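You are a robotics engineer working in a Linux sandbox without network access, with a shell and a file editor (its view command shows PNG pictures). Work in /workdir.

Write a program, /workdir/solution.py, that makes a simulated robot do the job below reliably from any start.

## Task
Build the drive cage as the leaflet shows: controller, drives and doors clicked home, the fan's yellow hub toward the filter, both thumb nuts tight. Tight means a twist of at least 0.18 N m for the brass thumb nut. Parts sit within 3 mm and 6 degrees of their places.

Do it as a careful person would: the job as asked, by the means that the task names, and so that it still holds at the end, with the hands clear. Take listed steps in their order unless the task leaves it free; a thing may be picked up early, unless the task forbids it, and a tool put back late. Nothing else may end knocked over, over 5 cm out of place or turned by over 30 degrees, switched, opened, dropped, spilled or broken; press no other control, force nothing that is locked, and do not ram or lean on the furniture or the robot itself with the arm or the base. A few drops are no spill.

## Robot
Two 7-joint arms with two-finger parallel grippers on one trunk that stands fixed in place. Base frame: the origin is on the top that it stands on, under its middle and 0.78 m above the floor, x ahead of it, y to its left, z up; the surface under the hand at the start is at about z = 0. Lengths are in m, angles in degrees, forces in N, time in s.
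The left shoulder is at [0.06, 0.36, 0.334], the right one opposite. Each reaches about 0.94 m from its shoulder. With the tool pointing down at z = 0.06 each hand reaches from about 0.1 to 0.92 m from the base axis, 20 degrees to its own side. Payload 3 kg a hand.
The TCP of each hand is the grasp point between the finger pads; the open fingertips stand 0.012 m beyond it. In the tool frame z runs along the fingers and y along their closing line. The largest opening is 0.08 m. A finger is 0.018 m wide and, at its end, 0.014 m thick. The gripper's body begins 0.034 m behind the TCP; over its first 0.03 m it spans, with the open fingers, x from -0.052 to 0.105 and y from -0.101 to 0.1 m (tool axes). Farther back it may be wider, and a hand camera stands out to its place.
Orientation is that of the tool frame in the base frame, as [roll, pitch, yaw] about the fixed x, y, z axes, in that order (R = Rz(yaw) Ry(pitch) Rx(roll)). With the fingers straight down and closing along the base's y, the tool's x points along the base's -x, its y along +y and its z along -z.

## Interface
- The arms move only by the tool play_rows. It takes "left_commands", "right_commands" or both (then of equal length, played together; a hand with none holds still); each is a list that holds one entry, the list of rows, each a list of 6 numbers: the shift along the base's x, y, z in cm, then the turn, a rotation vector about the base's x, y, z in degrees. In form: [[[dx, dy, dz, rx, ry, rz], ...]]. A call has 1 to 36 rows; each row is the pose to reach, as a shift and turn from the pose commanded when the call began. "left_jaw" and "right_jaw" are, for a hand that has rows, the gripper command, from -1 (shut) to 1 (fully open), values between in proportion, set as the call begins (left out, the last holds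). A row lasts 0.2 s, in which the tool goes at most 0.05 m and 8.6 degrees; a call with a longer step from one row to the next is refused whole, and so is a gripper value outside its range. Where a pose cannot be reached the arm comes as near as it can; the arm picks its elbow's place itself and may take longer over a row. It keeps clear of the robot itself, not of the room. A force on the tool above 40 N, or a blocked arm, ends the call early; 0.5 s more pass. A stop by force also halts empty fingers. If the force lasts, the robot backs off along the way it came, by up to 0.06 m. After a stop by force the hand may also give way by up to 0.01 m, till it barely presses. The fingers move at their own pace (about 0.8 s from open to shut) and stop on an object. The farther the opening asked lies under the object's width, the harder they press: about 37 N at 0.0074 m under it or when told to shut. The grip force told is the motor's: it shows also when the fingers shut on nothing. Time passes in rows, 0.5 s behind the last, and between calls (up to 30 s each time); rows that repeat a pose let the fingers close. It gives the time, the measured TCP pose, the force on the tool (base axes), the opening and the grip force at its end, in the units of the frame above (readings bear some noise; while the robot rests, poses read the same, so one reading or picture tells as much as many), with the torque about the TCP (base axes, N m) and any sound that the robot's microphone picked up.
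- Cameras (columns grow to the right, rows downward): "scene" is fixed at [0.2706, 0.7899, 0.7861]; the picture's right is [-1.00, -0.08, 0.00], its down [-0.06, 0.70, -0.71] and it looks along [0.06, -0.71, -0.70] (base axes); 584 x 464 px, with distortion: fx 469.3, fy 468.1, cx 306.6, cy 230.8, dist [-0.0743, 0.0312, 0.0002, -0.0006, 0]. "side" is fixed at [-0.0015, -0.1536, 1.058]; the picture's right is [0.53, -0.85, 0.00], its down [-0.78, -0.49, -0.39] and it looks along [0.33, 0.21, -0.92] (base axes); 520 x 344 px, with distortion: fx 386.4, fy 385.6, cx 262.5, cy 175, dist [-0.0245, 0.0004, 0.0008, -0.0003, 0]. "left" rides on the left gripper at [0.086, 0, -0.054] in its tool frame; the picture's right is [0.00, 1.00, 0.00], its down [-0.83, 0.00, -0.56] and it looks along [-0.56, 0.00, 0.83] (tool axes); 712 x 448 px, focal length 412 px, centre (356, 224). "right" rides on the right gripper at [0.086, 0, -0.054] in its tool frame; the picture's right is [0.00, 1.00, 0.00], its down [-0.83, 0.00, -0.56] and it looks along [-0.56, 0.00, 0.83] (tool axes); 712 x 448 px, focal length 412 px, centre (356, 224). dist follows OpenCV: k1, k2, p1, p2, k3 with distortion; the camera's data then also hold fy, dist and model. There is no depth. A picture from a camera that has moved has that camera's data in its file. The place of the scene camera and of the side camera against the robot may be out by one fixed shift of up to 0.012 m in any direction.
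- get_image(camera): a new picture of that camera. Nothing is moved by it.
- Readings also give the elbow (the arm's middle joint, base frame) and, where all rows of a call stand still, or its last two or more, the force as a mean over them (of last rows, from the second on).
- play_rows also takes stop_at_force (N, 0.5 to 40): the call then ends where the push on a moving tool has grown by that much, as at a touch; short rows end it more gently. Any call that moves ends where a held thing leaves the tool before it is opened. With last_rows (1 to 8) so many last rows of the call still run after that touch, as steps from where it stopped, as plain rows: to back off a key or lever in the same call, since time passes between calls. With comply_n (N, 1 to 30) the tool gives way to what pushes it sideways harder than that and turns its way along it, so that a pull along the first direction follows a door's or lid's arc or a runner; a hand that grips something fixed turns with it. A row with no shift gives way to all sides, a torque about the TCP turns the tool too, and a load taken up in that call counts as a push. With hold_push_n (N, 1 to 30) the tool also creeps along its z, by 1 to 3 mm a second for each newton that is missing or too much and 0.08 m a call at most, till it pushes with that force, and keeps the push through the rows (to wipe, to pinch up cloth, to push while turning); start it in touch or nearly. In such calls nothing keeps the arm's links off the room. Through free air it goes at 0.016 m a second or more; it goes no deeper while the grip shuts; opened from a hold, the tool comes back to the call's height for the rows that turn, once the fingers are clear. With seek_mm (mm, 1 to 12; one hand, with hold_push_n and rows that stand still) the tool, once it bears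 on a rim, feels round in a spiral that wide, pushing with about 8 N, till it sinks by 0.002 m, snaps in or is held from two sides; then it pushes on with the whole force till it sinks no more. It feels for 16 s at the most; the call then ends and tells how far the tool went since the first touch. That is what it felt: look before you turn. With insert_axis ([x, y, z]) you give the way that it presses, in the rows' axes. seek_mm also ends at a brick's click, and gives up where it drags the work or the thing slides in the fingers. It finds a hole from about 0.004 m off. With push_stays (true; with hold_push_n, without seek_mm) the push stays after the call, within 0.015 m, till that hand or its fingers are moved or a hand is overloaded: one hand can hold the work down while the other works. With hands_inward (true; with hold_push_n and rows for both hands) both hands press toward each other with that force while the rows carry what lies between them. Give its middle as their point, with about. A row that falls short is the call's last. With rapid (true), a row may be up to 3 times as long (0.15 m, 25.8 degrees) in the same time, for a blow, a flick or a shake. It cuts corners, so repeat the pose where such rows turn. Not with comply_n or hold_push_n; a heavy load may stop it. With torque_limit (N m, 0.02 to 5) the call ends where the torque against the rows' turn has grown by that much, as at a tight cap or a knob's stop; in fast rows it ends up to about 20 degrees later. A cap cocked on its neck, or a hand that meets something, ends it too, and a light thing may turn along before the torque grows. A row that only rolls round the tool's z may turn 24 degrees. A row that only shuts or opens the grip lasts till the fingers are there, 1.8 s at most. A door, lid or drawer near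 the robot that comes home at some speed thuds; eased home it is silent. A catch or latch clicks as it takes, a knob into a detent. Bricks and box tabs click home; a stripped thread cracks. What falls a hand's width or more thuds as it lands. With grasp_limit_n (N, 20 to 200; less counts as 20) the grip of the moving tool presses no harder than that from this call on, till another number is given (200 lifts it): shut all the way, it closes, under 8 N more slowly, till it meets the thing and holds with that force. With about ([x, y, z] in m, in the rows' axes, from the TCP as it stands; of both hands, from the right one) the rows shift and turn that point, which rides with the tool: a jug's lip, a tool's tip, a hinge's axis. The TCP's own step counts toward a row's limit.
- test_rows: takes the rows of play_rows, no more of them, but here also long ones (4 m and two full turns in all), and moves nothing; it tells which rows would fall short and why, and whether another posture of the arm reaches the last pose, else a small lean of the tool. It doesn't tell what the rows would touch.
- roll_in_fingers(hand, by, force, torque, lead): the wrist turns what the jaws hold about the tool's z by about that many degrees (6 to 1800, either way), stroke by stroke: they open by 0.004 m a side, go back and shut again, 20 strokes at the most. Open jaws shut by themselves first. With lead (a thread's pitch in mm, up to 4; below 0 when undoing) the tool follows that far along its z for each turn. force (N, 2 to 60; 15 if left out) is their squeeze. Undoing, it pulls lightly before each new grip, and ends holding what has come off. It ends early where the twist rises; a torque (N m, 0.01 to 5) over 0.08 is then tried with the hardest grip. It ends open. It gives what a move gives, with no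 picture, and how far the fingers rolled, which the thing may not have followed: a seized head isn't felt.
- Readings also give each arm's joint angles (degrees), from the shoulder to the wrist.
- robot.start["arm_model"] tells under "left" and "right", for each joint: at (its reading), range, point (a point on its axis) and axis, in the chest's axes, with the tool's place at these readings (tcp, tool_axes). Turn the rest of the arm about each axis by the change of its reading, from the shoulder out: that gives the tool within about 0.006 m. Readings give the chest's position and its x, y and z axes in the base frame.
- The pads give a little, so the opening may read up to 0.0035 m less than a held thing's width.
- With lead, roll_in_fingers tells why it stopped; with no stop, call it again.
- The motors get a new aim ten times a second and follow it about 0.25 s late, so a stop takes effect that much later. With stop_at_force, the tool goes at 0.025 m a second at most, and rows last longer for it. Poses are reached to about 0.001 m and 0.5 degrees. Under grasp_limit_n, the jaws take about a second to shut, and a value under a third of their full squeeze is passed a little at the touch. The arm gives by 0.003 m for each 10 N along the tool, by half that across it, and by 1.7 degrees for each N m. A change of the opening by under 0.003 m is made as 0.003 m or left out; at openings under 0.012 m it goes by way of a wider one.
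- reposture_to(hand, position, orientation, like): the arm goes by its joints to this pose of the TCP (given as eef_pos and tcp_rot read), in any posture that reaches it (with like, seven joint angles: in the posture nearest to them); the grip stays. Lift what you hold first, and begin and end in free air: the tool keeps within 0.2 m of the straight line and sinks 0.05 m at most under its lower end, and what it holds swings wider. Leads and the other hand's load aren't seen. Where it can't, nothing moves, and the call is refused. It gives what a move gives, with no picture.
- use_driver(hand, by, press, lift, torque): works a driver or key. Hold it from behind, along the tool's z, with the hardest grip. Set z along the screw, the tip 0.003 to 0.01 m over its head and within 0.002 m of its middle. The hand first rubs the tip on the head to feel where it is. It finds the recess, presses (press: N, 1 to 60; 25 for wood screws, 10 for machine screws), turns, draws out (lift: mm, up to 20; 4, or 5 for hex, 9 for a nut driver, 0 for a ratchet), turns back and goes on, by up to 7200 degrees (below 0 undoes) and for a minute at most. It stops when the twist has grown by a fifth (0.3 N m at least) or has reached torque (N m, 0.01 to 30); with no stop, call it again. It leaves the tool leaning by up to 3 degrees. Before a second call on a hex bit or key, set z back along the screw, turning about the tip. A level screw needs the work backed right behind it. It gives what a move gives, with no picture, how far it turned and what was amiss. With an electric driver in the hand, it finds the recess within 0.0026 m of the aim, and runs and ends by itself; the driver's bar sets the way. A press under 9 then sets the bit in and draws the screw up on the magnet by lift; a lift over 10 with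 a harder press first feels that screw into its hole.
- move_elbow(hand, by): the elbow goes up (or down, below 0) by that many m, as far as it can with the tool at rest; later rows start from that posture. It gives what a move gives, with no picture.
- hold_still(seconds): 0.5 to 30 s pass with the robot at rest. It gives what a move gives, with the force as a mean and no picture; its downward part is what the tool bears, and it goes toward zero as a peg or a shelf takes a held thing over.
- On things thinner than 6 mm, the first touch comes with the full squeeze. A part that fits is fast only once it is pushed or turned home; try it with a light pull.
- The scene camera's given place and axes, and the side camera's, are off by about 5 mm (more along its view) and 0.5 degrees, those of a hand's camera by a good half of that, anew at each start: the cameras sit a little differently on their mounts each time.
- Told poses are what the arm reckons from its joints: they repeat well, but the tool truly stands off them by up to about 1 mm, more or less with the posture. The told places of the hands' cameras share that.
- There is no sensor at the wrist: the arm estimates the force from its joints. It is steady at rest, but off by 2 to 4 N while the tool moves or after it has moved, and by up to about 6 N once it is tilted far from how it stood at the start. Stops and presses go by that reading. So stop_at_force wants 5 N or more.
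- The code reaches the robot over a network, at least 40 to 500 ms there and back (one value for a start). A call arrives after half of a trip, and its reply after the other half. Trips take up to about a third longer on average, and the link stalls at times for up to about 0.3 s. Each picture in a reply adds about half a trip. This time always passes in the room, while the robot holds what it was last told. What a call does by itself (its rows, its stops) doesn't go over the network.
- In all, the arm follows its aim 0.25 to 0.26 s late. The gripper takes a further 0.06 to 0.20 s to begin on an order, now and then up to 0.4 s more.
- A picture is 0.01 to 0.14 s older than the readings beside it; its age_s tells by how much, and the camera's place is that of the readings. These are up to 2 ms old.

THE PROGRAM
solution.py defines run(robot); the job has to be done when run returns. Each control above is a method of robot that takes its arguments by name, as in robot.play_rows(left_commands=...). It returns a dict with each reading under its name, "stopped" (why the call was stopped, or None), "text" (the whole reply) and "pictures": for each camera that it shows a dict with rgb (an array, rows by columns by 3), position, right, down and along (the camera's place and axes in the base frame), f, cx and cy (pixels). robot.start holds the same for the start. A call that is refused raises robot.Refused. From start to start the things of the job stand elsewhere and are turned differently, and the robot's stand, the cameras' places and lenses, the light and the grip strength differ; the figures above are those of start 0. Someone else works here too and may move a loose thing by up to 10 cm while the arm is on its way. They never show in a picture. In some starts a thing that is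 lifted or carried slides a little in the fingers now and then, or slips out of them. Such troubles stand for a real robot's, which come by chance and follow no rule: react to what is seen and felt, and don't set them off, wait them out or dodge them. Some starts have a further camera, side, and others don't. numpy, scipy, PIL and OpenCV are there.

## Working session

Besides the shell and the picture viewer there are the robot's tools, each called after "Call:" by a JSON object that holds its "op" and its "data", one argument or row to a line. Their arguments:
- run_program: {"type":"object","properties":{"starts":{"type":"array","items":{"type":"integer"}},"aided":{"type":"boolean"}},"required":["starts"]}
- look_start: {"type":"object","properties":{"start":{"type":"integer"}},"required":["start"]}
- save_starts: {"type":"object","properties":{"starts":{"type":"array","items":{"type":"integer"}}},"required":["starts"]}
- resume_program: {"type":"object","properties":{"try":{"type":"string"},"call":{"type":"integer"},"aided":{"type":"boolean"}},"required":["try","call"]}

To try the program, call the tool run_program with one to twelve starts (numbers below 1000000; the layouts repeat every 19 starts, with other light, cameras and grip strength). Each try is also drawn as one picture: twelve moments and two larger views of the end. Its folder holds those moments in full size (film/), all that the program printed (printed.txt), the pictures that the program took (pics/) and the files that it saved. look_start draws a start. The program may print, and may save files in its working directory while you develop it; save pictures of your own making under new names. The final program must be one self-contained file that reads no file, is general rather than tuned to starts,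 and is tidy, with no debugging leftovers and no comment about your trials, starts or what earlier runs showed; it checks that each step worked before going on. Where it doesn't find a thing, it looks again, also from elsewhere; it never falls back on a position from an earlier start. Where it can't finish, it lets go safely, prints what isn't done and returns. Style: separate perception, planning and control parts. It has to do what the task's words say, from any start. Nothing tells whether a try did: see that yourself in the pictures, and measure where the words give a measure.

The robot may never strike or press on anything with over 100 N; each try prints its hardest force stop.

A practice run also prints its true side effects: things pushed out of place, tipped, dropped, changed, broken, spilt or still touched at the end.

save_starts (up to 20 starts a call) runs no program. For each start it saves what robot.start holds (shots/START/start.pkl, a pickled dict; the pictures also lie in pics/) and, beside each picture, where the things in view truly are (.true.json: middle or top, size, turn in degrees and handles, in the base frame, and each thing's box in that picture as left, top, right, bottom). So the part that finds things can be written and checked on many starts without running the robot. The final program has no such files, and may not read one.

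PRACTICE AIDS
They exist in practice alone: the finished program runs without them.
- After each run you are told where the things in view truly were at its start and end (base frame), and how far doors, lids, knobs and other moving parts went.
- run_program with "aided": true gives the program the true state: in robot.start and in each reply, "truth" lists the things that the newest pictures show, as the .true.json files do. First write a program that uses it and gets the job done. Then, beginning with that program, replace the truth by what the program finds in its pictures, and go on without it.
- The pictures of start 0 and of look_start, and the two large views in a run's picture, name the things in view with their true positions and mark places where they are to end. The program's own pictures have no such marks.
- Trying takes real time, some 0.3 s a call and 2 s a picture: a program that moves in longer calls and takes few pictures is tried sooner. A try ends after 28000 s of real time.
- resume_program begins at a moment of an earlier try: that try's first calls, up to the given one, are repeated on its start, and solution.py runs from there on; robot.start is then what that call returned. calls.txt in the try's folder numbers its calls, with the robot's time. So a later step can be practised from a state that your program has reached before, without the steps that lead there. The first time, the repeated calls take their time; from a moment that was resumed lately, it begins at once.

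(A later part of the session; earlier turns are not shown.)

```bash
cd /workdir && sed -n 105,285p src/i_planner.py
```

```text
        """What it costs to get the other arm out of a way; infinite where that can't be done."""
        needed = self.whole_sweep(way.arm, postures, way.gear).grown(ARMS_MARGIN / MM + 4)
        return next((0.3 * (rank > 0) for rank, _ in self.free_stows(self.partner(way.arm), needed, room)), np.inf)

    def paths(self, way, starts):
        return way.arm.linkage.follow(starts, trace(way.poses[0], *way.poses[1:], step=0.04, turn_step=10))

    def solve(self, way, room, avoid=None):
        """Chooses the postures for a way. Returns it, or None where there are none. The other arm is taken to
        stand aside, unless the room that it keeps is given as `avoid`."""
        arm, linkage, room = way.arm, way.arm.linkage, room + (avoid or NO_BOXES)
        headroom = way.gear.at(way.poses[0]).clearance(room, far=ROUTE_MARGIN + 0.003)
        if headroom < 0.007 or not all(hand.clears(around, HAND_MARGIN) for hand, around in way.checks):
            return None
        paths = self.paths(way, spread_out(linkage.postures(way.poses[0]), 8))
        journeys = np.abs(paths[:, 0] - arm.q).max(1) / 300
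        costs = (linkage.strain(paths.reshape(-1, 7)).reshape(paths.shape[:2]).max(1) + journeys
                 + 30 * (ROUTE_MARGIN + 0.003 - headroom))
        for batch in np.split(np.argsort(costs), [2, 12]):
            batch = batch[costs[batch] < min(way.cost, 4.0)]
            gaps = arm.body.gaps(paths[batch], room, ROUTE_MARGIN + 0.003)
            for index, gap in zip(batch, gaps):
                cost = costs[index] + 30 * (ROUTE_MARGIN + 0.003 - gap[0])
                if gap.min() > LINK_MARGIN and gap[0] > 0.007 and cost < way.cost:
                    wrist = arm.body.boxes(paths[index], slice(3, None))
                    cost += 40 * (BODY_MARGIN - wrist.clearance(self.partner(arm).body.base + MAST, BODY_MARGIN))
                    cost += 0.0 if avoid else self.hindrance(way, paths[index], room)
                    if cost < way.cost:
                        way.postures, way.cost, way.effort = paths[index], cost, cost - journeys[index]
        return way if way.postures is not None else None

    def shortcut(self, way, room):
        """The postures of a short straight move to the start of a way, where that does as well as a route."""
        arm = way.arm
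        distance, angle = gap_between(arm.aim, way.poses[0])
        if distance > 0.2 or angle > 45:
            return None
        paths = self.paths(Way(arm, [arm.aim] + way.poses, way.gear), arm.q)
        onward = paths[:, -len(way.postures):].reshape(-1, 7)
        margin = min(ROUTE_MARGIN, arm.gear().at([arm.aim, way.poses[0]]).clearance(room) - MM)
        if (not len(paths) or arm.linkage.strain(onward).max() > way.cost + 0.3
                or arm.body.gaps(paths, room, 0.01).min() < LINK_MARGIN
                or not arm.gear().at(trace(arm.aim, way.poses[0])).clears(room, margin)):
            return None
        return paths[0]

    # Routes through free air: straight lines in the joints.

    def swing(self, arm, a, b):
        return a + np.linspace(0, 1, 2 + int(np.abs(b - a).max() / 4))[:, None] * (b - a)

    def passable(self, arm, a, b, gear, room, margin):
        postures = self.swing(arm, a, b)
        points = arm.linkage.state(postures)[0][:, :3, 3]
        line = unit(points[-1] - points[0])
        along = np.clip((points - points[0]) @ line, 0, np.linalg.norm(points[-1] - points[0]))
        return (np.linalg.norm(points - points[0] - np.outer(along, line), axis=1).max() < 0.17
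                and points[:, 2].min() > points[[0, -1], 2].min() - 0.035
                and self.sweep(arm, postures, gear).clears(room, margin))

    def stopovers(self, arm, goal, gear, room, count):
        """Free postures that a route to the goal may pass through: above both ends, and around the line between."""
        lifted = [q for end in (arm.q, goal) for tool in arm.linkage.state(end)[0] for path in arm.linkage.follow(
            end, [shift(z=z) @ tool for z in (0.04, 0.08, 0.12, 0.16)]) for q in path[2::2]]
        random = np.random.default_rng(count)
        shares = random.uniform(-0.1, 1.1, (6 * count, 1))
        spread = np.array([18, 18, 14, 18, 14, 18, 20]) * np.linspace(0.4, 1.0 + count / 60, len(shares))[:, None]
        postures = arm.q + shares * (goal - arm.q) + spread * random.normal(size=spread.shape)
        tools, most = arm.linkage.state(postures)[0], max(1.6, *arm.linkage.strain(np.array([arm.q, goal])))
        postures = postures[(arm.linkage.leeway(postures) > 8) & (tools[:, 2, 2] < -0.4) & (tools[:, 2, 3] > CRUISE)
                            & (arm.linkage.strain(postures) < most)]
        postures = [*lifted, *(stow[0] for stow in self.stows[arm][:3]), *postures]
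        return list(itertools.islice((q for q in postures if self.sweep(arm, q, gear).clears(room, 0.02)), count))

    def route(self, arm, goal, gear, room, banned=()):
        """The postures by which the arm gets to a goal posture, or None. It doesn't begin with a banned one."""
        margin = min(ROUTE_MARGIN, self.sweep(arm, np.array([arm.q, goal]), gear).clearance(room) - 0.002)
        if margin < -0.012:
            return None
        if not banned and self.passable(arm, arm.q, goal, gear, room, margin):
            return [goal]
        for count in (40, 120):
            stops = [arm.q, goal] + self.stopovers(arm, goal, gear, room, count)
            queue, reached = [(0.0, 0.0, [0])], set()
            while queue:
                _, cost, path = heapq.heappop(queue)
                a, b = stops[path[-2:][0]], stops[path[-1]]
                if (path[-1] in reached or len(path) == 2 and any(np.abs(b - q).max() < 1 for q in banned)
                        or len(path) > 1 and not self.passable(arm, a, b, gear, room, margin)):
                    continue
                if path[-1] == 1:
                    return [stops[i] for i in path[1:]]
                reached.add(path[-1])
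                for index in set(range(len(stops))) - reached:
                    total = cost + 30 + np.abs(stops[index] - b).max()
                    onward = np.abs(goal - stops[index]).max() + 30 * (index != 1)
                    heapq.heappush(queue, (total + 1.3 * onward, total, path + [index]))
        return None

    # Ways to look, to stand aside, to pick and to place.

    def viewings(self, arm, target, views, blinds=NO_BOXES, avoid=None):
        """Yields the ways to those views (distance, heading, pitch from straight down) that can be taken."""
        room = self.room([self.partner(arm).load])
        for distance, yaw, pitch in views:
            optic = np.degrees(np.arccos(arm.mount[2, 2]))
            tool = turn("z", yaw) @ turn("y", optic - pitch) @ DOWN
            camera = tool @ arm.mount
            tool[:3, 3] = target - distance * camera[:3, 2] - camera[:3, 3]
            ray = Boxes.spanning((pm(1), pm(1), (20, distance / MM - 60))).at(tool @ arm.mount)
            if ray.clears(blinds):
                way = self.solve(Way(arm, [tool], arm.gear()), room, avoid)
                if way and way.cost < 2.0:
                    yield way

    def observings(self, way, place):
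        """Yields ways for the other hand to see a part that comes along a way into its place, by its face."""
        other, cage = self.partner(way.arm), self.scene.cage
        target = carry(cage.pose, [*place.pose[:2, 3], RIM * MM + 0.03])
        yaw = -other.side * abs(heading(cage.pose))
        views = [(d, yaw + more, pitch) for pitch, more, d in itertools.product((55, 45), (0, 20, -20, 45, -45), (0.33, 0.4))]
        avoid = (self.sweep(way.arm, way.postures, way.gear) + way.arm.boxes()).grown(12)
        return self.viewings(other, target, views, PALM.at(way.poses[1]), avoid)

    def parkings(self, arm, avoid):
        """Yields ways to postures that leave the room `avoid` free."""
        for _, posture in self.free_stows(arm, avoid, self.room([arm.load])):
            way = Way(arm, list(arm.linkage.state(posture)[0]), arm.gear())
            way.postures, way.cost = posture[None], -np.inf
            yield way

    def picking(self, arm, thing, grasp):
        """The way to a grasp from where the hand's camera sees it, and up again. Close to its own base an arm
        can only rise outward."""
        tool, hand = thing.pose @ grasp.hold, hand_boxes(grasp.opening)
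        room, others, gear = self.room(), self.room([thing]), HULLS[thing.kind].at(inverse(grasp.hold)) + hand
        back, up, outward = -tool[:3, 2], np.array([0, 0, 1.0]), (tool[:3, 3] - arm.linkage.shoulder)[:2]
        lifted, top = shift(z=LIFT) @ tool, raised(tool, gear)
        options = [(away, top, hand) for away in (back * max(0.11, 0.2 - tool[2, 3]), back * 0.11,
                                                  unit(back + up) * 0.12, up * 0.12)]
        if np.linalg.norm(outward) < 0.28:
            options += [(back * far, shift(*unit(outward) * 0.13) @ top, gear) for far in (0.11, 0.07)]
        for away, end, rising in options:
            entry = shift(*away) @ tool
            checks = [(hand.at(trace(entry, tool)), room), (hand.at(lifted) + rising.at(trace(lifted, end)), others)]
            if way := self.solve(Way(arm, [entry, tool, lifted, end], hand, checks), room):
                return way
        return None

    def lowest_rise(self, arm, grasp, place, seated):
        """How far over its seat a part still is where the hand can take it no lower; None if that is too high."""
        rises = np.arange(place.drop, (NUT_START if place.kind == "nut" else 0) - 1e-6, -MM)
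        hands = hand_boxes(grasp.released()).at([shift(z=z) @ seated @ grasp.hold for z in rises])
        free = hands.clearances(self.room([arm.load]), far=0.004).reshape(len(rises), -1).min(1)
        count = np.cumprod(free > 1.5 * HAND_MARGIN).sum()
        return rises[count - 1] if count else None

    def placing(self, arm, kind, grasp, place, symmetries=None):
        """The way that brings a held part over its place and as far down as the hand can go."""
        if grasp.rough or kind == "nut" and lean_of(grasp.hold) > 9:
            return None
        room, hand = self.room([arm.load]), hand_boxes(grasp.released())
        gear, best = hand + HULLS[kind].at(inverse(grasp.hold)), None
        for symmetry in symmetries or place.symmetries:
            seated = self.scene.cage.pose @ place.pose @ symmetry
            rise = self.lowest_rise(arm, grasp, place, seated)
            if rise is not None:
                lowest, hover = (shift(z=z) @ seated @ grasp.hold for z in (rise, place.entry + HOVER))
                entry = raised(hover, gear)
                way = self.solve(Way(arm, [entry, hover, lowest], gear, [(hand.at(trace(entry, hover)), room)]), room)
                if way and (best is None or way.cost < best.cost):
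                    way.symmetry, best = symmetry, way
        return best

    def handiest(self, ways, last):
        """Of some ways the one that is easiest, with the arm that was used last if that will do."""
        room = self.room()
        return min(filter(None, (self.solve(way, room) for way in ways)), default=None,
                   key=lambda way: way.cost + (way.arm is not last) + gap_between(way.arm.aim, way.poses[0])[1] / 100)

    def pressing(self, thing, rise, last):
```

```bash
cd /workdir && cat src/k_job.py
```

```text
# --- The job.

SURVEY = ((0.36, 0.37, 5), (0.17, 0.13, -15), (0.36, 0.12, 0), (0.56, 0.15, 18))  # x, y to the arm's side, pitch
SIDES = (((-40, -70, -10, -100), (25, 10, -10)), ((40, 70, 100, 10), (25, 10, -10)),
         ((0, 20, -20, 60, -60), (-5, -20)), ((110, -110, 85, -85, 140, -140), (35, 20)))
SEARCH_ORDER = ("bar", "door", "controller", "filter", "drive", "fan", "nut")  # the easiest to tell first
PUSHES, DRAG_PUSH = (20.0, 27.0, 33.0), 9.0  # newtons: pushes that click a part home, and one that drags it along
ATTEMPTS = 14
PLAINLY_SEEN = 0.75  # the share of a part's edges that leaves no doubt about its pose
SEATED, CLICKED = 0.0022, 0.0035  # how far over its seat a part may be measured: as such, and once clicked or tight


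class Surveyor:
    """Points the hand cameras at the table to find the parts."""

    def __init__(self, scene, vision, planner, motion):
        self.scene, self.vision, self.planner, self.motion = scene, vision, planner, motion

    def snap(self, arm):
        picture = self.motion.snap(arm)
        if arm.hand in self.vision.greys:
            picture.balance(self.vision.greys[arm.hand])
        return picture

    def look(self, target, views, arms=None, without=()):
        """A list with the picture from the first view that an empty hand can take; empty if there is none."""
        for arm in arms or sorted(self.motion.arms, key=lambda a: -a.side * target[1]):
            ways = self.planner.viewings(arm, np.array(target), views, self.scene.solid_room(without))
            if not arm.load and self.motion.reach_any(ways):
                return [self.snap(arm)]
        return []

    def survey(self, needed):
        """Finds the cage and the parts, and calibrates the cameras."""
        scene, vision, pictures = self.scene, self.vision, []
        for arm in self.motion.arms:
            own = [picture for x, y, pitch in SURVEY for picture in self.look(
                (x, y * arm.side, 0), [(d, yaw, pitch) for yaw, d in grid((0, 20, -20), (0.5, 0.55))], [arm])]
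            vision.learn_camera(arm.hand, arm.mount, own)
            pictures += own
        scans = vision.scans(pictures)
        for kind in ("cage", "leaflet"):
            vision.discover(scans, kind, 1)
        if not scene.of_kind("cage"):
            self.search("cage", (0.35, 0.0))
        scene.extent = table_extent(scans, scene.cage.pose[:2, 3], scene.extent)
        log("extent", np.array(scene.extent))  #D
        middle = carry(scene.cage.pose, (0, 0, 0.1))
        around = [picture for arm, yaw in grid(self.motion.arms, (-75, 0, 75, 150)) for picture in self.look(
            middle, [(d, arm.side * yaw + more, 20) for more, d in grid((0, -15, 15), (0.3, 0.35))], [arm], [scene.cage])]
        vision.calibrate(around)
        pictures += around
        scans = vision.scans(pictures)
        for kind in SEARCH_ORDER:
            vision.discover(scans, kind, needed.count(kind))
        scene.surveyed, scene.clutter = True, clutter(scans, scene.extent, scene.solid_room())
        del scans
        for thing in scene.parts():
            vision.polish(thing, pictures)
        log_scene(self)  #D
        for thing in sorted(scene.parts(), key=lambda t: t.merit):
            if thing.merit < 0.55:
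                self.inspect(thing)
        for kind in SEARCH_ORDER:
            for _ in range(needed.count(kind) - len(scene.of_kind(kind))):
                likely = scene.of_kind(kind) or scene.of_kind("drive" if kind in ("controller", "filter") else "bar")
                self.search(kind, (likely or [scene.cage])[0].pose[:2, 3])
        vision.find_rests(pictures)
        log_scene(self)  #D

    def close_views(self, target, without, distances=(0.28, 0.36), sides=SIDES[:2]):
        """Pictures of a point from some sides, each given by its headings and pitches."""
        return [picture for yaws, pitches in sides for picture in self.look(
            target, [(d, yaw, pitch) for pitch, d, yaw in itertools.product(pitches, distances, yaws)], without=without)]

    def all_round(self, target):
        """Pictures of a point from all sides that the hands get to, with the fingers out of the way."""
        for arm in self.motion.arms:
            if not arm.load:
                self.motion.set_fingers(arm, 0.08)
        return self.close_views(target, self.scene.things, sides=SIDES)

    def inspect(self, thing):
        """Looks closely at a loose thing. Where it isn't there, it is struck from the scene."""
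        middle = carry(thing.pose, thing.shape.centre)
        pictures = self.close_views(middle, [thing])
        merit = pictures and self.vision.track(thing, pictures) and thing.merit
        if pictures and merit < PLAINLY_SEEN:
            pictures += self.close_views(middle, [thing], sides=SIDES[2:])
            fallen = self.vision.find_fallen(thing.kind, pictures, thing.pose, thing)
            if fallen and fallen.merit > merit + 0.1:
                thing.pose, thing.merit, thing.facing_known = fallen.pose, fallen.merit, False
            elif not merit:
                self.scene.things.remove(thing)
        log_truth(thing)  #D
        return thing in self.scene.things

    def inspect_around(self, things):
        """Looks closely at some things and at the loose parts next to them."""
        for thing in things + self.scene.next_to(things):
            thing.inspected = True
            if not self.inspect(thing):
                self.scene.lost.append(thing)

    def settle_facing(self, thing):
        """Looks at a plate's faces to tell which way it is turned."""
        target, normal, pictures = carry(thing.pose, thing.shape.centre), heading(thing.pose), []
        for side in (180, 0):
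            pictures += self.look(target, [(d, (normal + side + more + 180) % 360 - 180, pitch) for pitch, more, d in
                                           itertools.product((35, 22), (0, 25, -25, 45, -45), (0.26, 0.34))], without=[thing])
            if pictures and self.vision.faces_right_way(thing, pictures[-1:]):
                break
        else:
            if not self.inspect(thing):
                self.scene.lost.append(thing)
                raise Trouble("it isn't where it was")
            self.vision.faces_right_way(thing, pictures + self.all_round(target), surely=False)
        thing.facing_known = True

    def cage_views(self, place):
        """Yields growing lists of pictures of a place: from where the hands are, then from more sides."""
        pictures = [self.snap(arm) for arm in self.motion.arms if not arm.load]
        yield pictures
        target = carry(self.scene.cage.pose, [*place.pose[:2, 3], RIM * MM])
        for yaws in ((-60, -90, -30), (60, 90, 30), (0, 180)):
            pictures = pictures + self.look(target, [(d, yaw, pitch) for pitch, d, yaw in itertools.product(
                (25, 10), (0.24, 0.3), yaws)], without=self.scene.things)
            yield pictures[-3:]

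    def height_over_seat(self, thing):
        """How far over its seat a part is seen. Where it isn't seen in its place at all, it counts as lost."""
        for pictures in self.cage_views(thing.place):
            rise = self.vision.rise_in_place(thing, pictures)
            if rise is not None:
                log_truth(thing)  #D
                return rise
        self.scene.lose(thing)
        raise Trouble("it isn't in its place")

    def find_again(self, lost, places):
        """Finds a lost part: in a free place that it may have fallen into, or else on the table."""
        cage = self.scene.cage
        for place in places:
            seat = Thing(lost.kind, cage.pose @ place.pose)
            if (place.kind == lost.kind != "nut" and not self.scene.occupant(place)
                    and np.linalg.norm((seat.pose - lost.pose)[:2, 3]) < 0.04):
                seat.place = place
                if any(self.vision.rise_in_place(seat, pictures) is not None
                       for pictures in itertools.islice(self.cage_views(place), 2)):
                    self.scene.things.append(seat)
                    break
        else:
            found = self.search(lost.kind, lost.pose[:2, 3], self.scene.landing(lost))
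            if gap_between(found.pose, lost.pose)[0] < 0.005:
                found.tries, found.set_down, found.hard_to_see = lost.tries, lost.set_down, True
        self.scene.lost.remove(lost)

    def search_views(self, near):
        """Yields lists of pictures of the table, from a point outward."""
        yield self.close_views((*near, 0.02), self.scene.things, (0.36, 0.44))
        (low, far), (right, left) = self.scene.extent
        spots = grid(np.linspace(max(low, 0.08), far - 0.2, 3), np.linspace(right + 0.12, left - 0.12, 4))
        for yaws, spot in grid(((0, 30, -30), (90, -90, 60, -60)), sorted(spots, key=lambda s: np.linalg.norm(s - near))):
            yield self.look((*spot, 0.0), [(d, yaw, pitch) for pitch, d, yaw in itertools.product(
                (5, 25, -15), (0.4, 0.5), yaws)], without=self.scene.things)

    def search(self, kind, near, guess=None):
        """Looks over the table until one more thing of a kind is found: in one of its stances, or else lying anyhow,
        at a guessed pose or wherever its tints show."""
        scene, vision, guesses, examined = self.scene, self.vision, [] if guess is None else [guess], []
        for pictures in filter(None, self.search_views(np.array(near))):
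            for thing in vision.discover(vision.scans(pictures), kind, 1):
                log("found", kind, thing.merit, thing.pose)  #D
                if (kind == "cage" or len(pictures) > 1 and vision.track(thing, pictures) and thing.merit > PLAINLY_SEEN
                        or self.inspect(thing)):
                    log_truth(thing)  #D
                    return thing
            if kind != "cage" and (spot := stray_spot(kind, vision.strays(pictures), scene.extent, examined)) is not None:
                examined.append(spot)
                guesses.append(shift(*spot))
            while guesses:
                guess = guesses.pop(0)
                close = self.all_round(guess[:3, 3])
                if close and (thing := vision.find_fallen(kind, close, guess)):
                    scene.things.append(thing)
                    log_truth(thing)  #D
                    for other in scene.next_to([thing]):
                        vision.track(other, close)
                    return thing
        raise Trouble(f"the {kind} can't be found")


class Handler:
    """Picks parts up and sets them down."""

    def __init__(self, scene, vision, planner, motion, surveyor):
        self.scene, self.vision, self.planner, self.motion, self.surveyor = scene, vision, planner, motion, surveyor
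        self.last_arm = None

    def pick(self, thing, grasp, way):
        """Takes a part, following it in the hand's pictures. Returns early where it has to be planned anew."""
        arm, motion, planned = way.arm, self.motion, thing.pose
        log("pick", thing.kind, arm.hand, thing.pose, "hold", grasp.hold, grasp.opening)  #D
        thing.tries.append((arm, grasp))
        motion.set_fingers(arm, grasp.opening)
        motion.reach(way)
        pictures, away = [], unit((way.poses[0] - way.poses[1])[:3, 3])
        trusted, thing.hard_to_see = thing.hard_to_see, False
        for back in (0.055, 0.015):
            pictures.append(self.surveyor.snap(arm))
            if not (self.vision.track(thing, pictures) or self.vision.track(thing, pictures[-1:]) or trusted):
                self.scene.lose(thing)
                raise Trouble("it isn't where it was")
            log_truth(thing)  #D
            grasp = self.planner.grasp_again(arm, thing, grasp, planned)
            if grasp is None:
                return motion.rise(arm)
            if not motion.move(arm, shift(*away * back) @ thing.pose @ grasp.hold, step=0.02, opening=grasp.opening,
                               guard=TOUCH + 3):
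                raise Trouble("the hand met something")
        if not motion.move(arm, thing.pose @ grasp.hold, step=0.005, guard=TOUCH):
            raise Trouble("the fingers met something")
        motion.move(arm, arm.aim, opening=0.0)
        log(" grip", arm.gap / MM, grasp.width / MM, arm.force)  #D
        if not grasp.fits(arm.gap):
            motion.move(arm, arm.aim, opening=grasp.opening)
            raise Trouble("the fingers didn't close on it")
        thing.pose = swivelled(thing.pose, grasp.skew, arm.tool[:3, 3])
        arm.take(thing, grasp)
        self.last_arm = arm
        if not motion.move(arm, shift(z=LIFT) @ arm.aim, step=0.005, guard=TOUCH + 6):
            self.release(arm)
            raise Trouble("it doesn't come up freely")
        thing.tries = []
        motion.move(arm, shift(*(way.poses[-1] - way.poses[1])[:2, 3]) @ raised(arm.aim, arm.gear()), step=0.03)

    def measure(self, arm, observer=None, anew=True):
        """Finds out how the held part sits in the fingers; unless `anew`, that is nearly known. Returns how well the
        pictures bear it out."""
        thing = arm.load
        pictures = [self.surveyor.snap(a) for a in (arm, observer) if a]
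        sights = [self.vision.anchored(p, [thing]) if observer else self.vision.sight(p, [thing]) for p in pictures]
        fit = self.vision.held_pose(thing, arm.tool, sights, anew)
        log(" held", fit.support, fit.count, inverse(thing.pose) @ fit.pose)  #D
        if fit.support < 0.45 * anew or not arm.holds_well():
            thing.doubts += 1
            raise Trouble("it can't be made out in the fingers")
        thing.pose = fit.pose
        arm.take(thing, arm.grasp)
        log_truth(thing)  #D
        return fit.support

    def set_down(self, arm, place):
        """Lays the held part on the table, so that it can be taken in a better way."""
        thing, motion = arm.load, self.motion
        if not arm.grasp.rough:
            self.measure(arm)
        plan = next(filter(None, (self.planner.setting_down(arm, thing, arm.grasp, place, aim) for aim in AIMS)), None)
        if plan is None:
            return self.put_away(arm)
        pose, way = plan
        log("set down", pose)  #D
        motion.reach(way)
        if not motion.move(arm, shift(z=0.015) @ way.poses[1], step=0.02, guard=TOUCH):
            thing.doubts += 1
            raise Trouble("it met something on the way down")
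        motion.move(arm, way.poses[1], step=0.005, guard=TOUCH)
        self.release(arm)
        thing.pose = pose
        thing.set_down.append(pose)
        motion.move(arm, way.poses[2], step=0.02)
        if not stays(thing.kind, pose):
            self.scene.lose(thing)

    def drag(self, thing, way):
        """Presses on a part with the shut fingertips and draws it over the table."""
        arm, motion, (_, touch, moved, _) = way.arm, self.motion, way.poses
        log("drag", thing.kind, arm.hand, touch, moved)  #D
        motion.set_fingers(arm, 0.0)
        motion.reach(way)
        self.scene.lose(thing)
        if (motion.move(arm, shift(z=0.012) @ touch, step=0.015, guard=TOUCH)
                and not motion.move(arm, shift(z=-0.008) @ touch, step=0.002, guard=TOUCH)):
            motion.wipe(arm, (moved - touch)[:2, 3], DRAG_PUSH)
            thing.pose = moved @ inverse(touch) @ thing.pose
        motion.move(arm, raised(arm.aim, arm.gear()), step=0.02)

    def put_away(self, arm):
        """Lowers what the fingers hold, however it sits in them, until it touches the table, and lets go."""
        thing, motion = arm.load, self.motion
        way = motion.reach_any(self.planner.lowerings(arm, thing))
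        if way is None:
            raise Trouble("there is no room to set it down")
        log("put away", way.poses[1])  #D
        motion.move(arm, way.poses[1], step=0.005, guard=TOUCH)
        arm.load = arm.grasp = None
        self.scene.lose(thing)
        motion.move(arm, arm.aim, opening=min(0.08, arm.gap + 0.03))
        motion.move(arm, way.poses[0], step=0.02)

    def release(self, arm):
        opening = arm.grasp.released()
        if not arm.holds_well():
            raise Trouble("it has slid in the fingers")
        arm.load = arm.grasp = None
        self.motion.move(arm, arm.aim, opening=opening)

    def recover(self):
        """Notes what has left the fingers, brings both hands up into free air, and gets rid of a doubtful hold."""
        for arm in self.motion.arms:
            if arm.load and arm.gap < EMPTY_GAP:
                self.scene.lose(arm.load)
                arm.load = arm.grasp = None
            if not arm.load and arm.gap > arm.opening + 2 * MM:
                self.motion.move(arm, arm.aim, opening=arm.gap + RELEASE)
            self.motion.rise(arm)
        for arm in self.motion.arms:
            if arm.load and (arm.load.doubts > 1 or not arm.holds_well()):
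                self.put_away(arm)


class Job:
    """Takes the parts to their places one after the other."""

    def __init__(self, robot):
        self.scene, self.arms = Scene(), [Arm(hand, robot.start) for hand in HANDS]
        self.vision, self.planner = Vision(self.scene), Planner(self.scene, self.arms)
        self.motion = Motion(robot, self.arms, self.planner)
        self.surveyor = Surveyor(self.scene, self.vision, self.planner, self.motion)
        self.handler = Handler(self.scene, self.vision, self.planner, self.motion, self.surveyor)
        self.places, self.done, self.clicks_before = leaflet_places(), 0, 0

    def build(self):
        if not self.scene.surveyed:
            self.surveyor.survey([place.kind for place in self.places])
        for place in self.places[self.done:]:
            self.fill(place)
            self.done += 1

    def fill(self, place):
        """Gets a part into a place and home, trying anew after each trouble."""
        for attempt in range(ATTEMPTS):
            try:
                log("=== fill", place.kind, place.pose[0, 3] / MM)  #D
                if attempt:
                    self.handler.recover()
                for _ in range(12):
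                    if self.scene.occupant(place):
                        return self.seat(self.scene.occupant(place))
                    self.advance(place)
                raise Trouble("no hand gets a good hold of it")
            except Trouble as trouble:
                log("TROUBLE", trouble)  #D
                print(f"{place.kind}: {trouble}")
        raise Trouble(f"the {place.kind} doesn't go into its place")

    def advance(self, place):
        """Takes the next step toward filling a place."""
        arm = next((arm for arm in self.arms if arm.load), None)
        loose = [thing for thing in self.scene.of_kind(place.kind) if thing.place is None]
        loose = [thing for thing in loose if not thing.boxes().clears(self.scene.cage.boxes(), 0.003)] or loose
        if arm and not arm.holds_well():
            raise Trouble("it has slid in the fingers")
        if arm and self.planner.placing(arm, place.kind, arm.grasp, place):
            self.insert(arm, place)
        elif arm:
            self.handler.set_down(arm, place)
        elif self.scene.lost:
            self.surveyor.find_again(self.scene.lost[0], self.places[self.done:])
        elif unsure := [thing for thing in loose if rivals_of(thing) and not thing.facing_known]:
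            self.surveyor.settle_facing(unsure[0])
        elif plan := self.planner.next_pick(loose, place, self.handler.last_arm):
            self.handler.pick(*plan)
        elif plan := next(((t, way) for t in loose if t.inspected and (way := self.planner.dragging(t))), None):
            self.handler.drag(*plan)
        else:
            self.surveyor.inspect_around(loose)
            raise Trouble("no hand can take it as it lies")

    def insert(self, arm, place):
        """Lines the held part up over its place, lowers it into the cage and lets go."""
        thing, motion, handler = arm.load, self.motion, self.handler
        motion.reach(way := self.planner.placing(arm, place.kind, arm.grasp, place))
        view = motion.reach_any(self.planner.observings(way, place), may_disturb=False)
        observer = view and view.arm
        log(" observer", observer and observer.tool)  #D
        seated = self.scene.cage.pose @ place.pose @ way.symmetry
        hover = shift(z=place.entry + HOVER) @ seated
        handler.measure(arm, observer)
        way = self.planner.placing(arm, place.kind, arm.grasp, place, [way.symmetry])
        if way is None or gap_between(arm.aim, way.poses[0])[1] > 15:
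            return
        if not motion.move(arm, way.poses[0], guard=TOUCH + 6) or not motion.move(arm, way.poses[1], step=0.015, guard=TOUCH):
            thing.doubts += 1
            raise Trouble("it met something over the cage")
        for _ in range(3):
            if handler.measure(arm, observer, anew=False) < 0.5:
                handler.measure(arm, observer)
            miss = np.linalg.norm(carry(thing.pose, thing.shape.corners) - carry(hover, thing.shape.corners), axis=1).max()
            log(" miss", miss / MM, inverse(hover) @ thing.pose)  #D
            rise = self.planner.lowest_rise(arm, arm.grasp, place, seated)
            if rise is None or miss > 0.02:
                return motion.rise(arm)
            motion.move(arm, hover @ arm.grasp.hold, step=0.012, guard=TOUCH)
            if miss < 2.5 * MM:
                break
        self.clicks_before = motion.clicks
        self.lower(arm, place, seated, rise)
        if place.kind == "nut":
            return self.start_nut(arm, place)
        handler.release(arm)
        thing.pose, thing.place = seated, place
        motion.move(arm, shift(z=0.02) @ arm.aim, step=0.01)
        motion.move(arm, raised(arm.aim, arm.gear()))

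    def lower(self, arm, place, seated, rise):
        """Lowers the held part into its place, to a height over its seat. Where it catches, it is tried a little
        to either side; once in its mouth it gets a firmer push."""
        push, over, offsets = TOUCH, MM * place.clicks, np.array([0, -1, 1, 0]) * arm.side * MM
        for attempt, aside in enumerate(offsets):
            home = seated @ shift(x=aside) @ arm.grasp.hold
            if attempt:
                self.motion.move(arm, shift(z=arm.tool[2, 3] - home[2, 3] + 2 * MM) @ home, step=0.005)
            self.motion.move(arm, shift(z=rise + over) @ home, step=0.005, guard=push)
            height = arm.load.pose[2, 3] - seated[2, 3]
            log(" lowered", height / MM, rise / MM, aside / MM, arm.force)  #D
            if height < rise + 2.5 * MM:
                return
            if height < place.entry - 0.7 * MM:
                push, over = PUSHES[0], 0.0 if rise > MM else -4 * MM
        arm.load.doubts += 1
        raise Trouble("it caught on the way in")

    def seat(self, thing):
        """Gets a part that is in its place all the way home; one that sticks out is to be taken out again."""
        place, felt = thing.place, np.inf
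        for attempt in range(4):
            rise = self.surveyor.height_over_seat(thing)
            locked = thing.tight or place.clicks and self.motion.clicks > self.clicks_before
            at_rest = thing.kind != "nut" and (attempt > 1 or not place.clicks)
            if min(rise, felt) < (CLICKED if locked else SEATED) and rise < 2 * CLICKED and (locked or at_rest):
                return
            if thing.kind == "nut":
                self.tighten(thing, rise)
            elif attempt < 3:
                felt = self.press(thing, rise)
        if thing.kind != "nut" and rise > 2 * CLICKED:
            thing.pose, thing.place = shift(z=rise) @ thing.pose, None
        raise Trouble("it doesn't go home")

    def press(self, thing, rise):
        """Presses on a part with the shut fingertips, harder until it clicks. Returns how far over its seat they
        felt it; infinite if they didn't."""
        motion = self.motion
        way = self.planner.pressing(thing, rise, self.handler.last_arm)
        if way is None:
            raise Trouble("no hand can press it")
        arm, (above, touch, home) = way.arm, way.poses
        motion.reach(way)
        motion.set_fingers(arm, 0.0)
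        motion.move(arm, shift(z=0.006) @ touch, step=0.01, guard=TOUCH)
        for push in PUSHES if thing.place.clicks else (TOUCH,):
            motion.move(arm, shift(z=-0.016) @ home, step=0.001, guard=push)
            felt = arm.tool[2, 3] - home[2, 3]
            log(" pressed", push, felt / MM, arm.force, motion.clicks - self.clicks_before)  #D
            motion.move(arm, shift(z=0.005) @ arm.aim)
            if motion.clicks > self.clicks_before:
                break
        motion.move(arm, shift(z=0.02) @ touch, step=0.02)
        motion.move(arm, above)
        return felt if felt > -CLICKED else np.inf

    def start_nut(self, arm, place):
        """Turns the held nut onto the thread of its stud."""
        thing, motion = arm.load, self.motion
        if not arm.holds_well():
            raise Trouble("it has left the fingers")
        arm.load = arm.grasp = None
        thing.pose, thing.place = self.scene.cage.pose @ place.pose, place
        motion.screw(arm, 540)
        motion.move(arm, shift(z=0.03) @ arm.aim, step=0.01, opening=NUT_OPENING)
        motion.move(arm, raised(arm.aim, arm.gear()))

    def tighten(self, thing, rise):
        """Runs a started nut down until its twist rises, and measures the twist again on a new grip."""
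        motion = self.motion
        way = self.planner.screwing(thing, rise, self.handler.last_arm)
        if way is None:
            raise Trouble("no hand can turn it")
        arm = way.arm
        motion.reach(way)
        motion.set_fingers(arm, NUT_OPENING)
        if not motion.move(arm, way.poses[1], step=0.01, guard=TOUCH):
            raise Trouble("the fingers met something")
        for turns in np.diff(np.r_[np.arange(0, rise / MM / NUT_LEAD + 1.4, 2.5), rise / MM / NUT_LEAD + 1.5]):
            if motion.screw(arm, 360 * turns):
                break
        thing.tight = any(motion.wrench(arm, share * NUT_TWIST) for share in (1.0, 0.9, 0.8, 0.8))
        motion.move(arm, shift(z=0.03) @ arm.aim, step=0.01)
        motion.move(arm, raised(arm.aim, arm.gear()))

    def finish(self):
        """Sets down what is still held, and takes both hands clear."""
        for _ in range(3):
            try:
                self.handler.recover()
                for arm in self.arms:
                    if arm.load:
                        self.handler.put_away(arm)
                for arm in self.arms:
                    self.motion.park(arm)
                return
            except Trouble as trouble:
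                print(f"Clearing up: {trouble}")


def run(robot):
    job = Job(robot)
    log_begin(job, robot)  #D
    try:
        job.build()
        print("The drive cage is built.")
    except Trouble as trouble:
        print(f"Stopped: {trouble}")
        print("Not done:", ", ".join(place.kind for place in job.places[job.done:]))
    job.finish()
```

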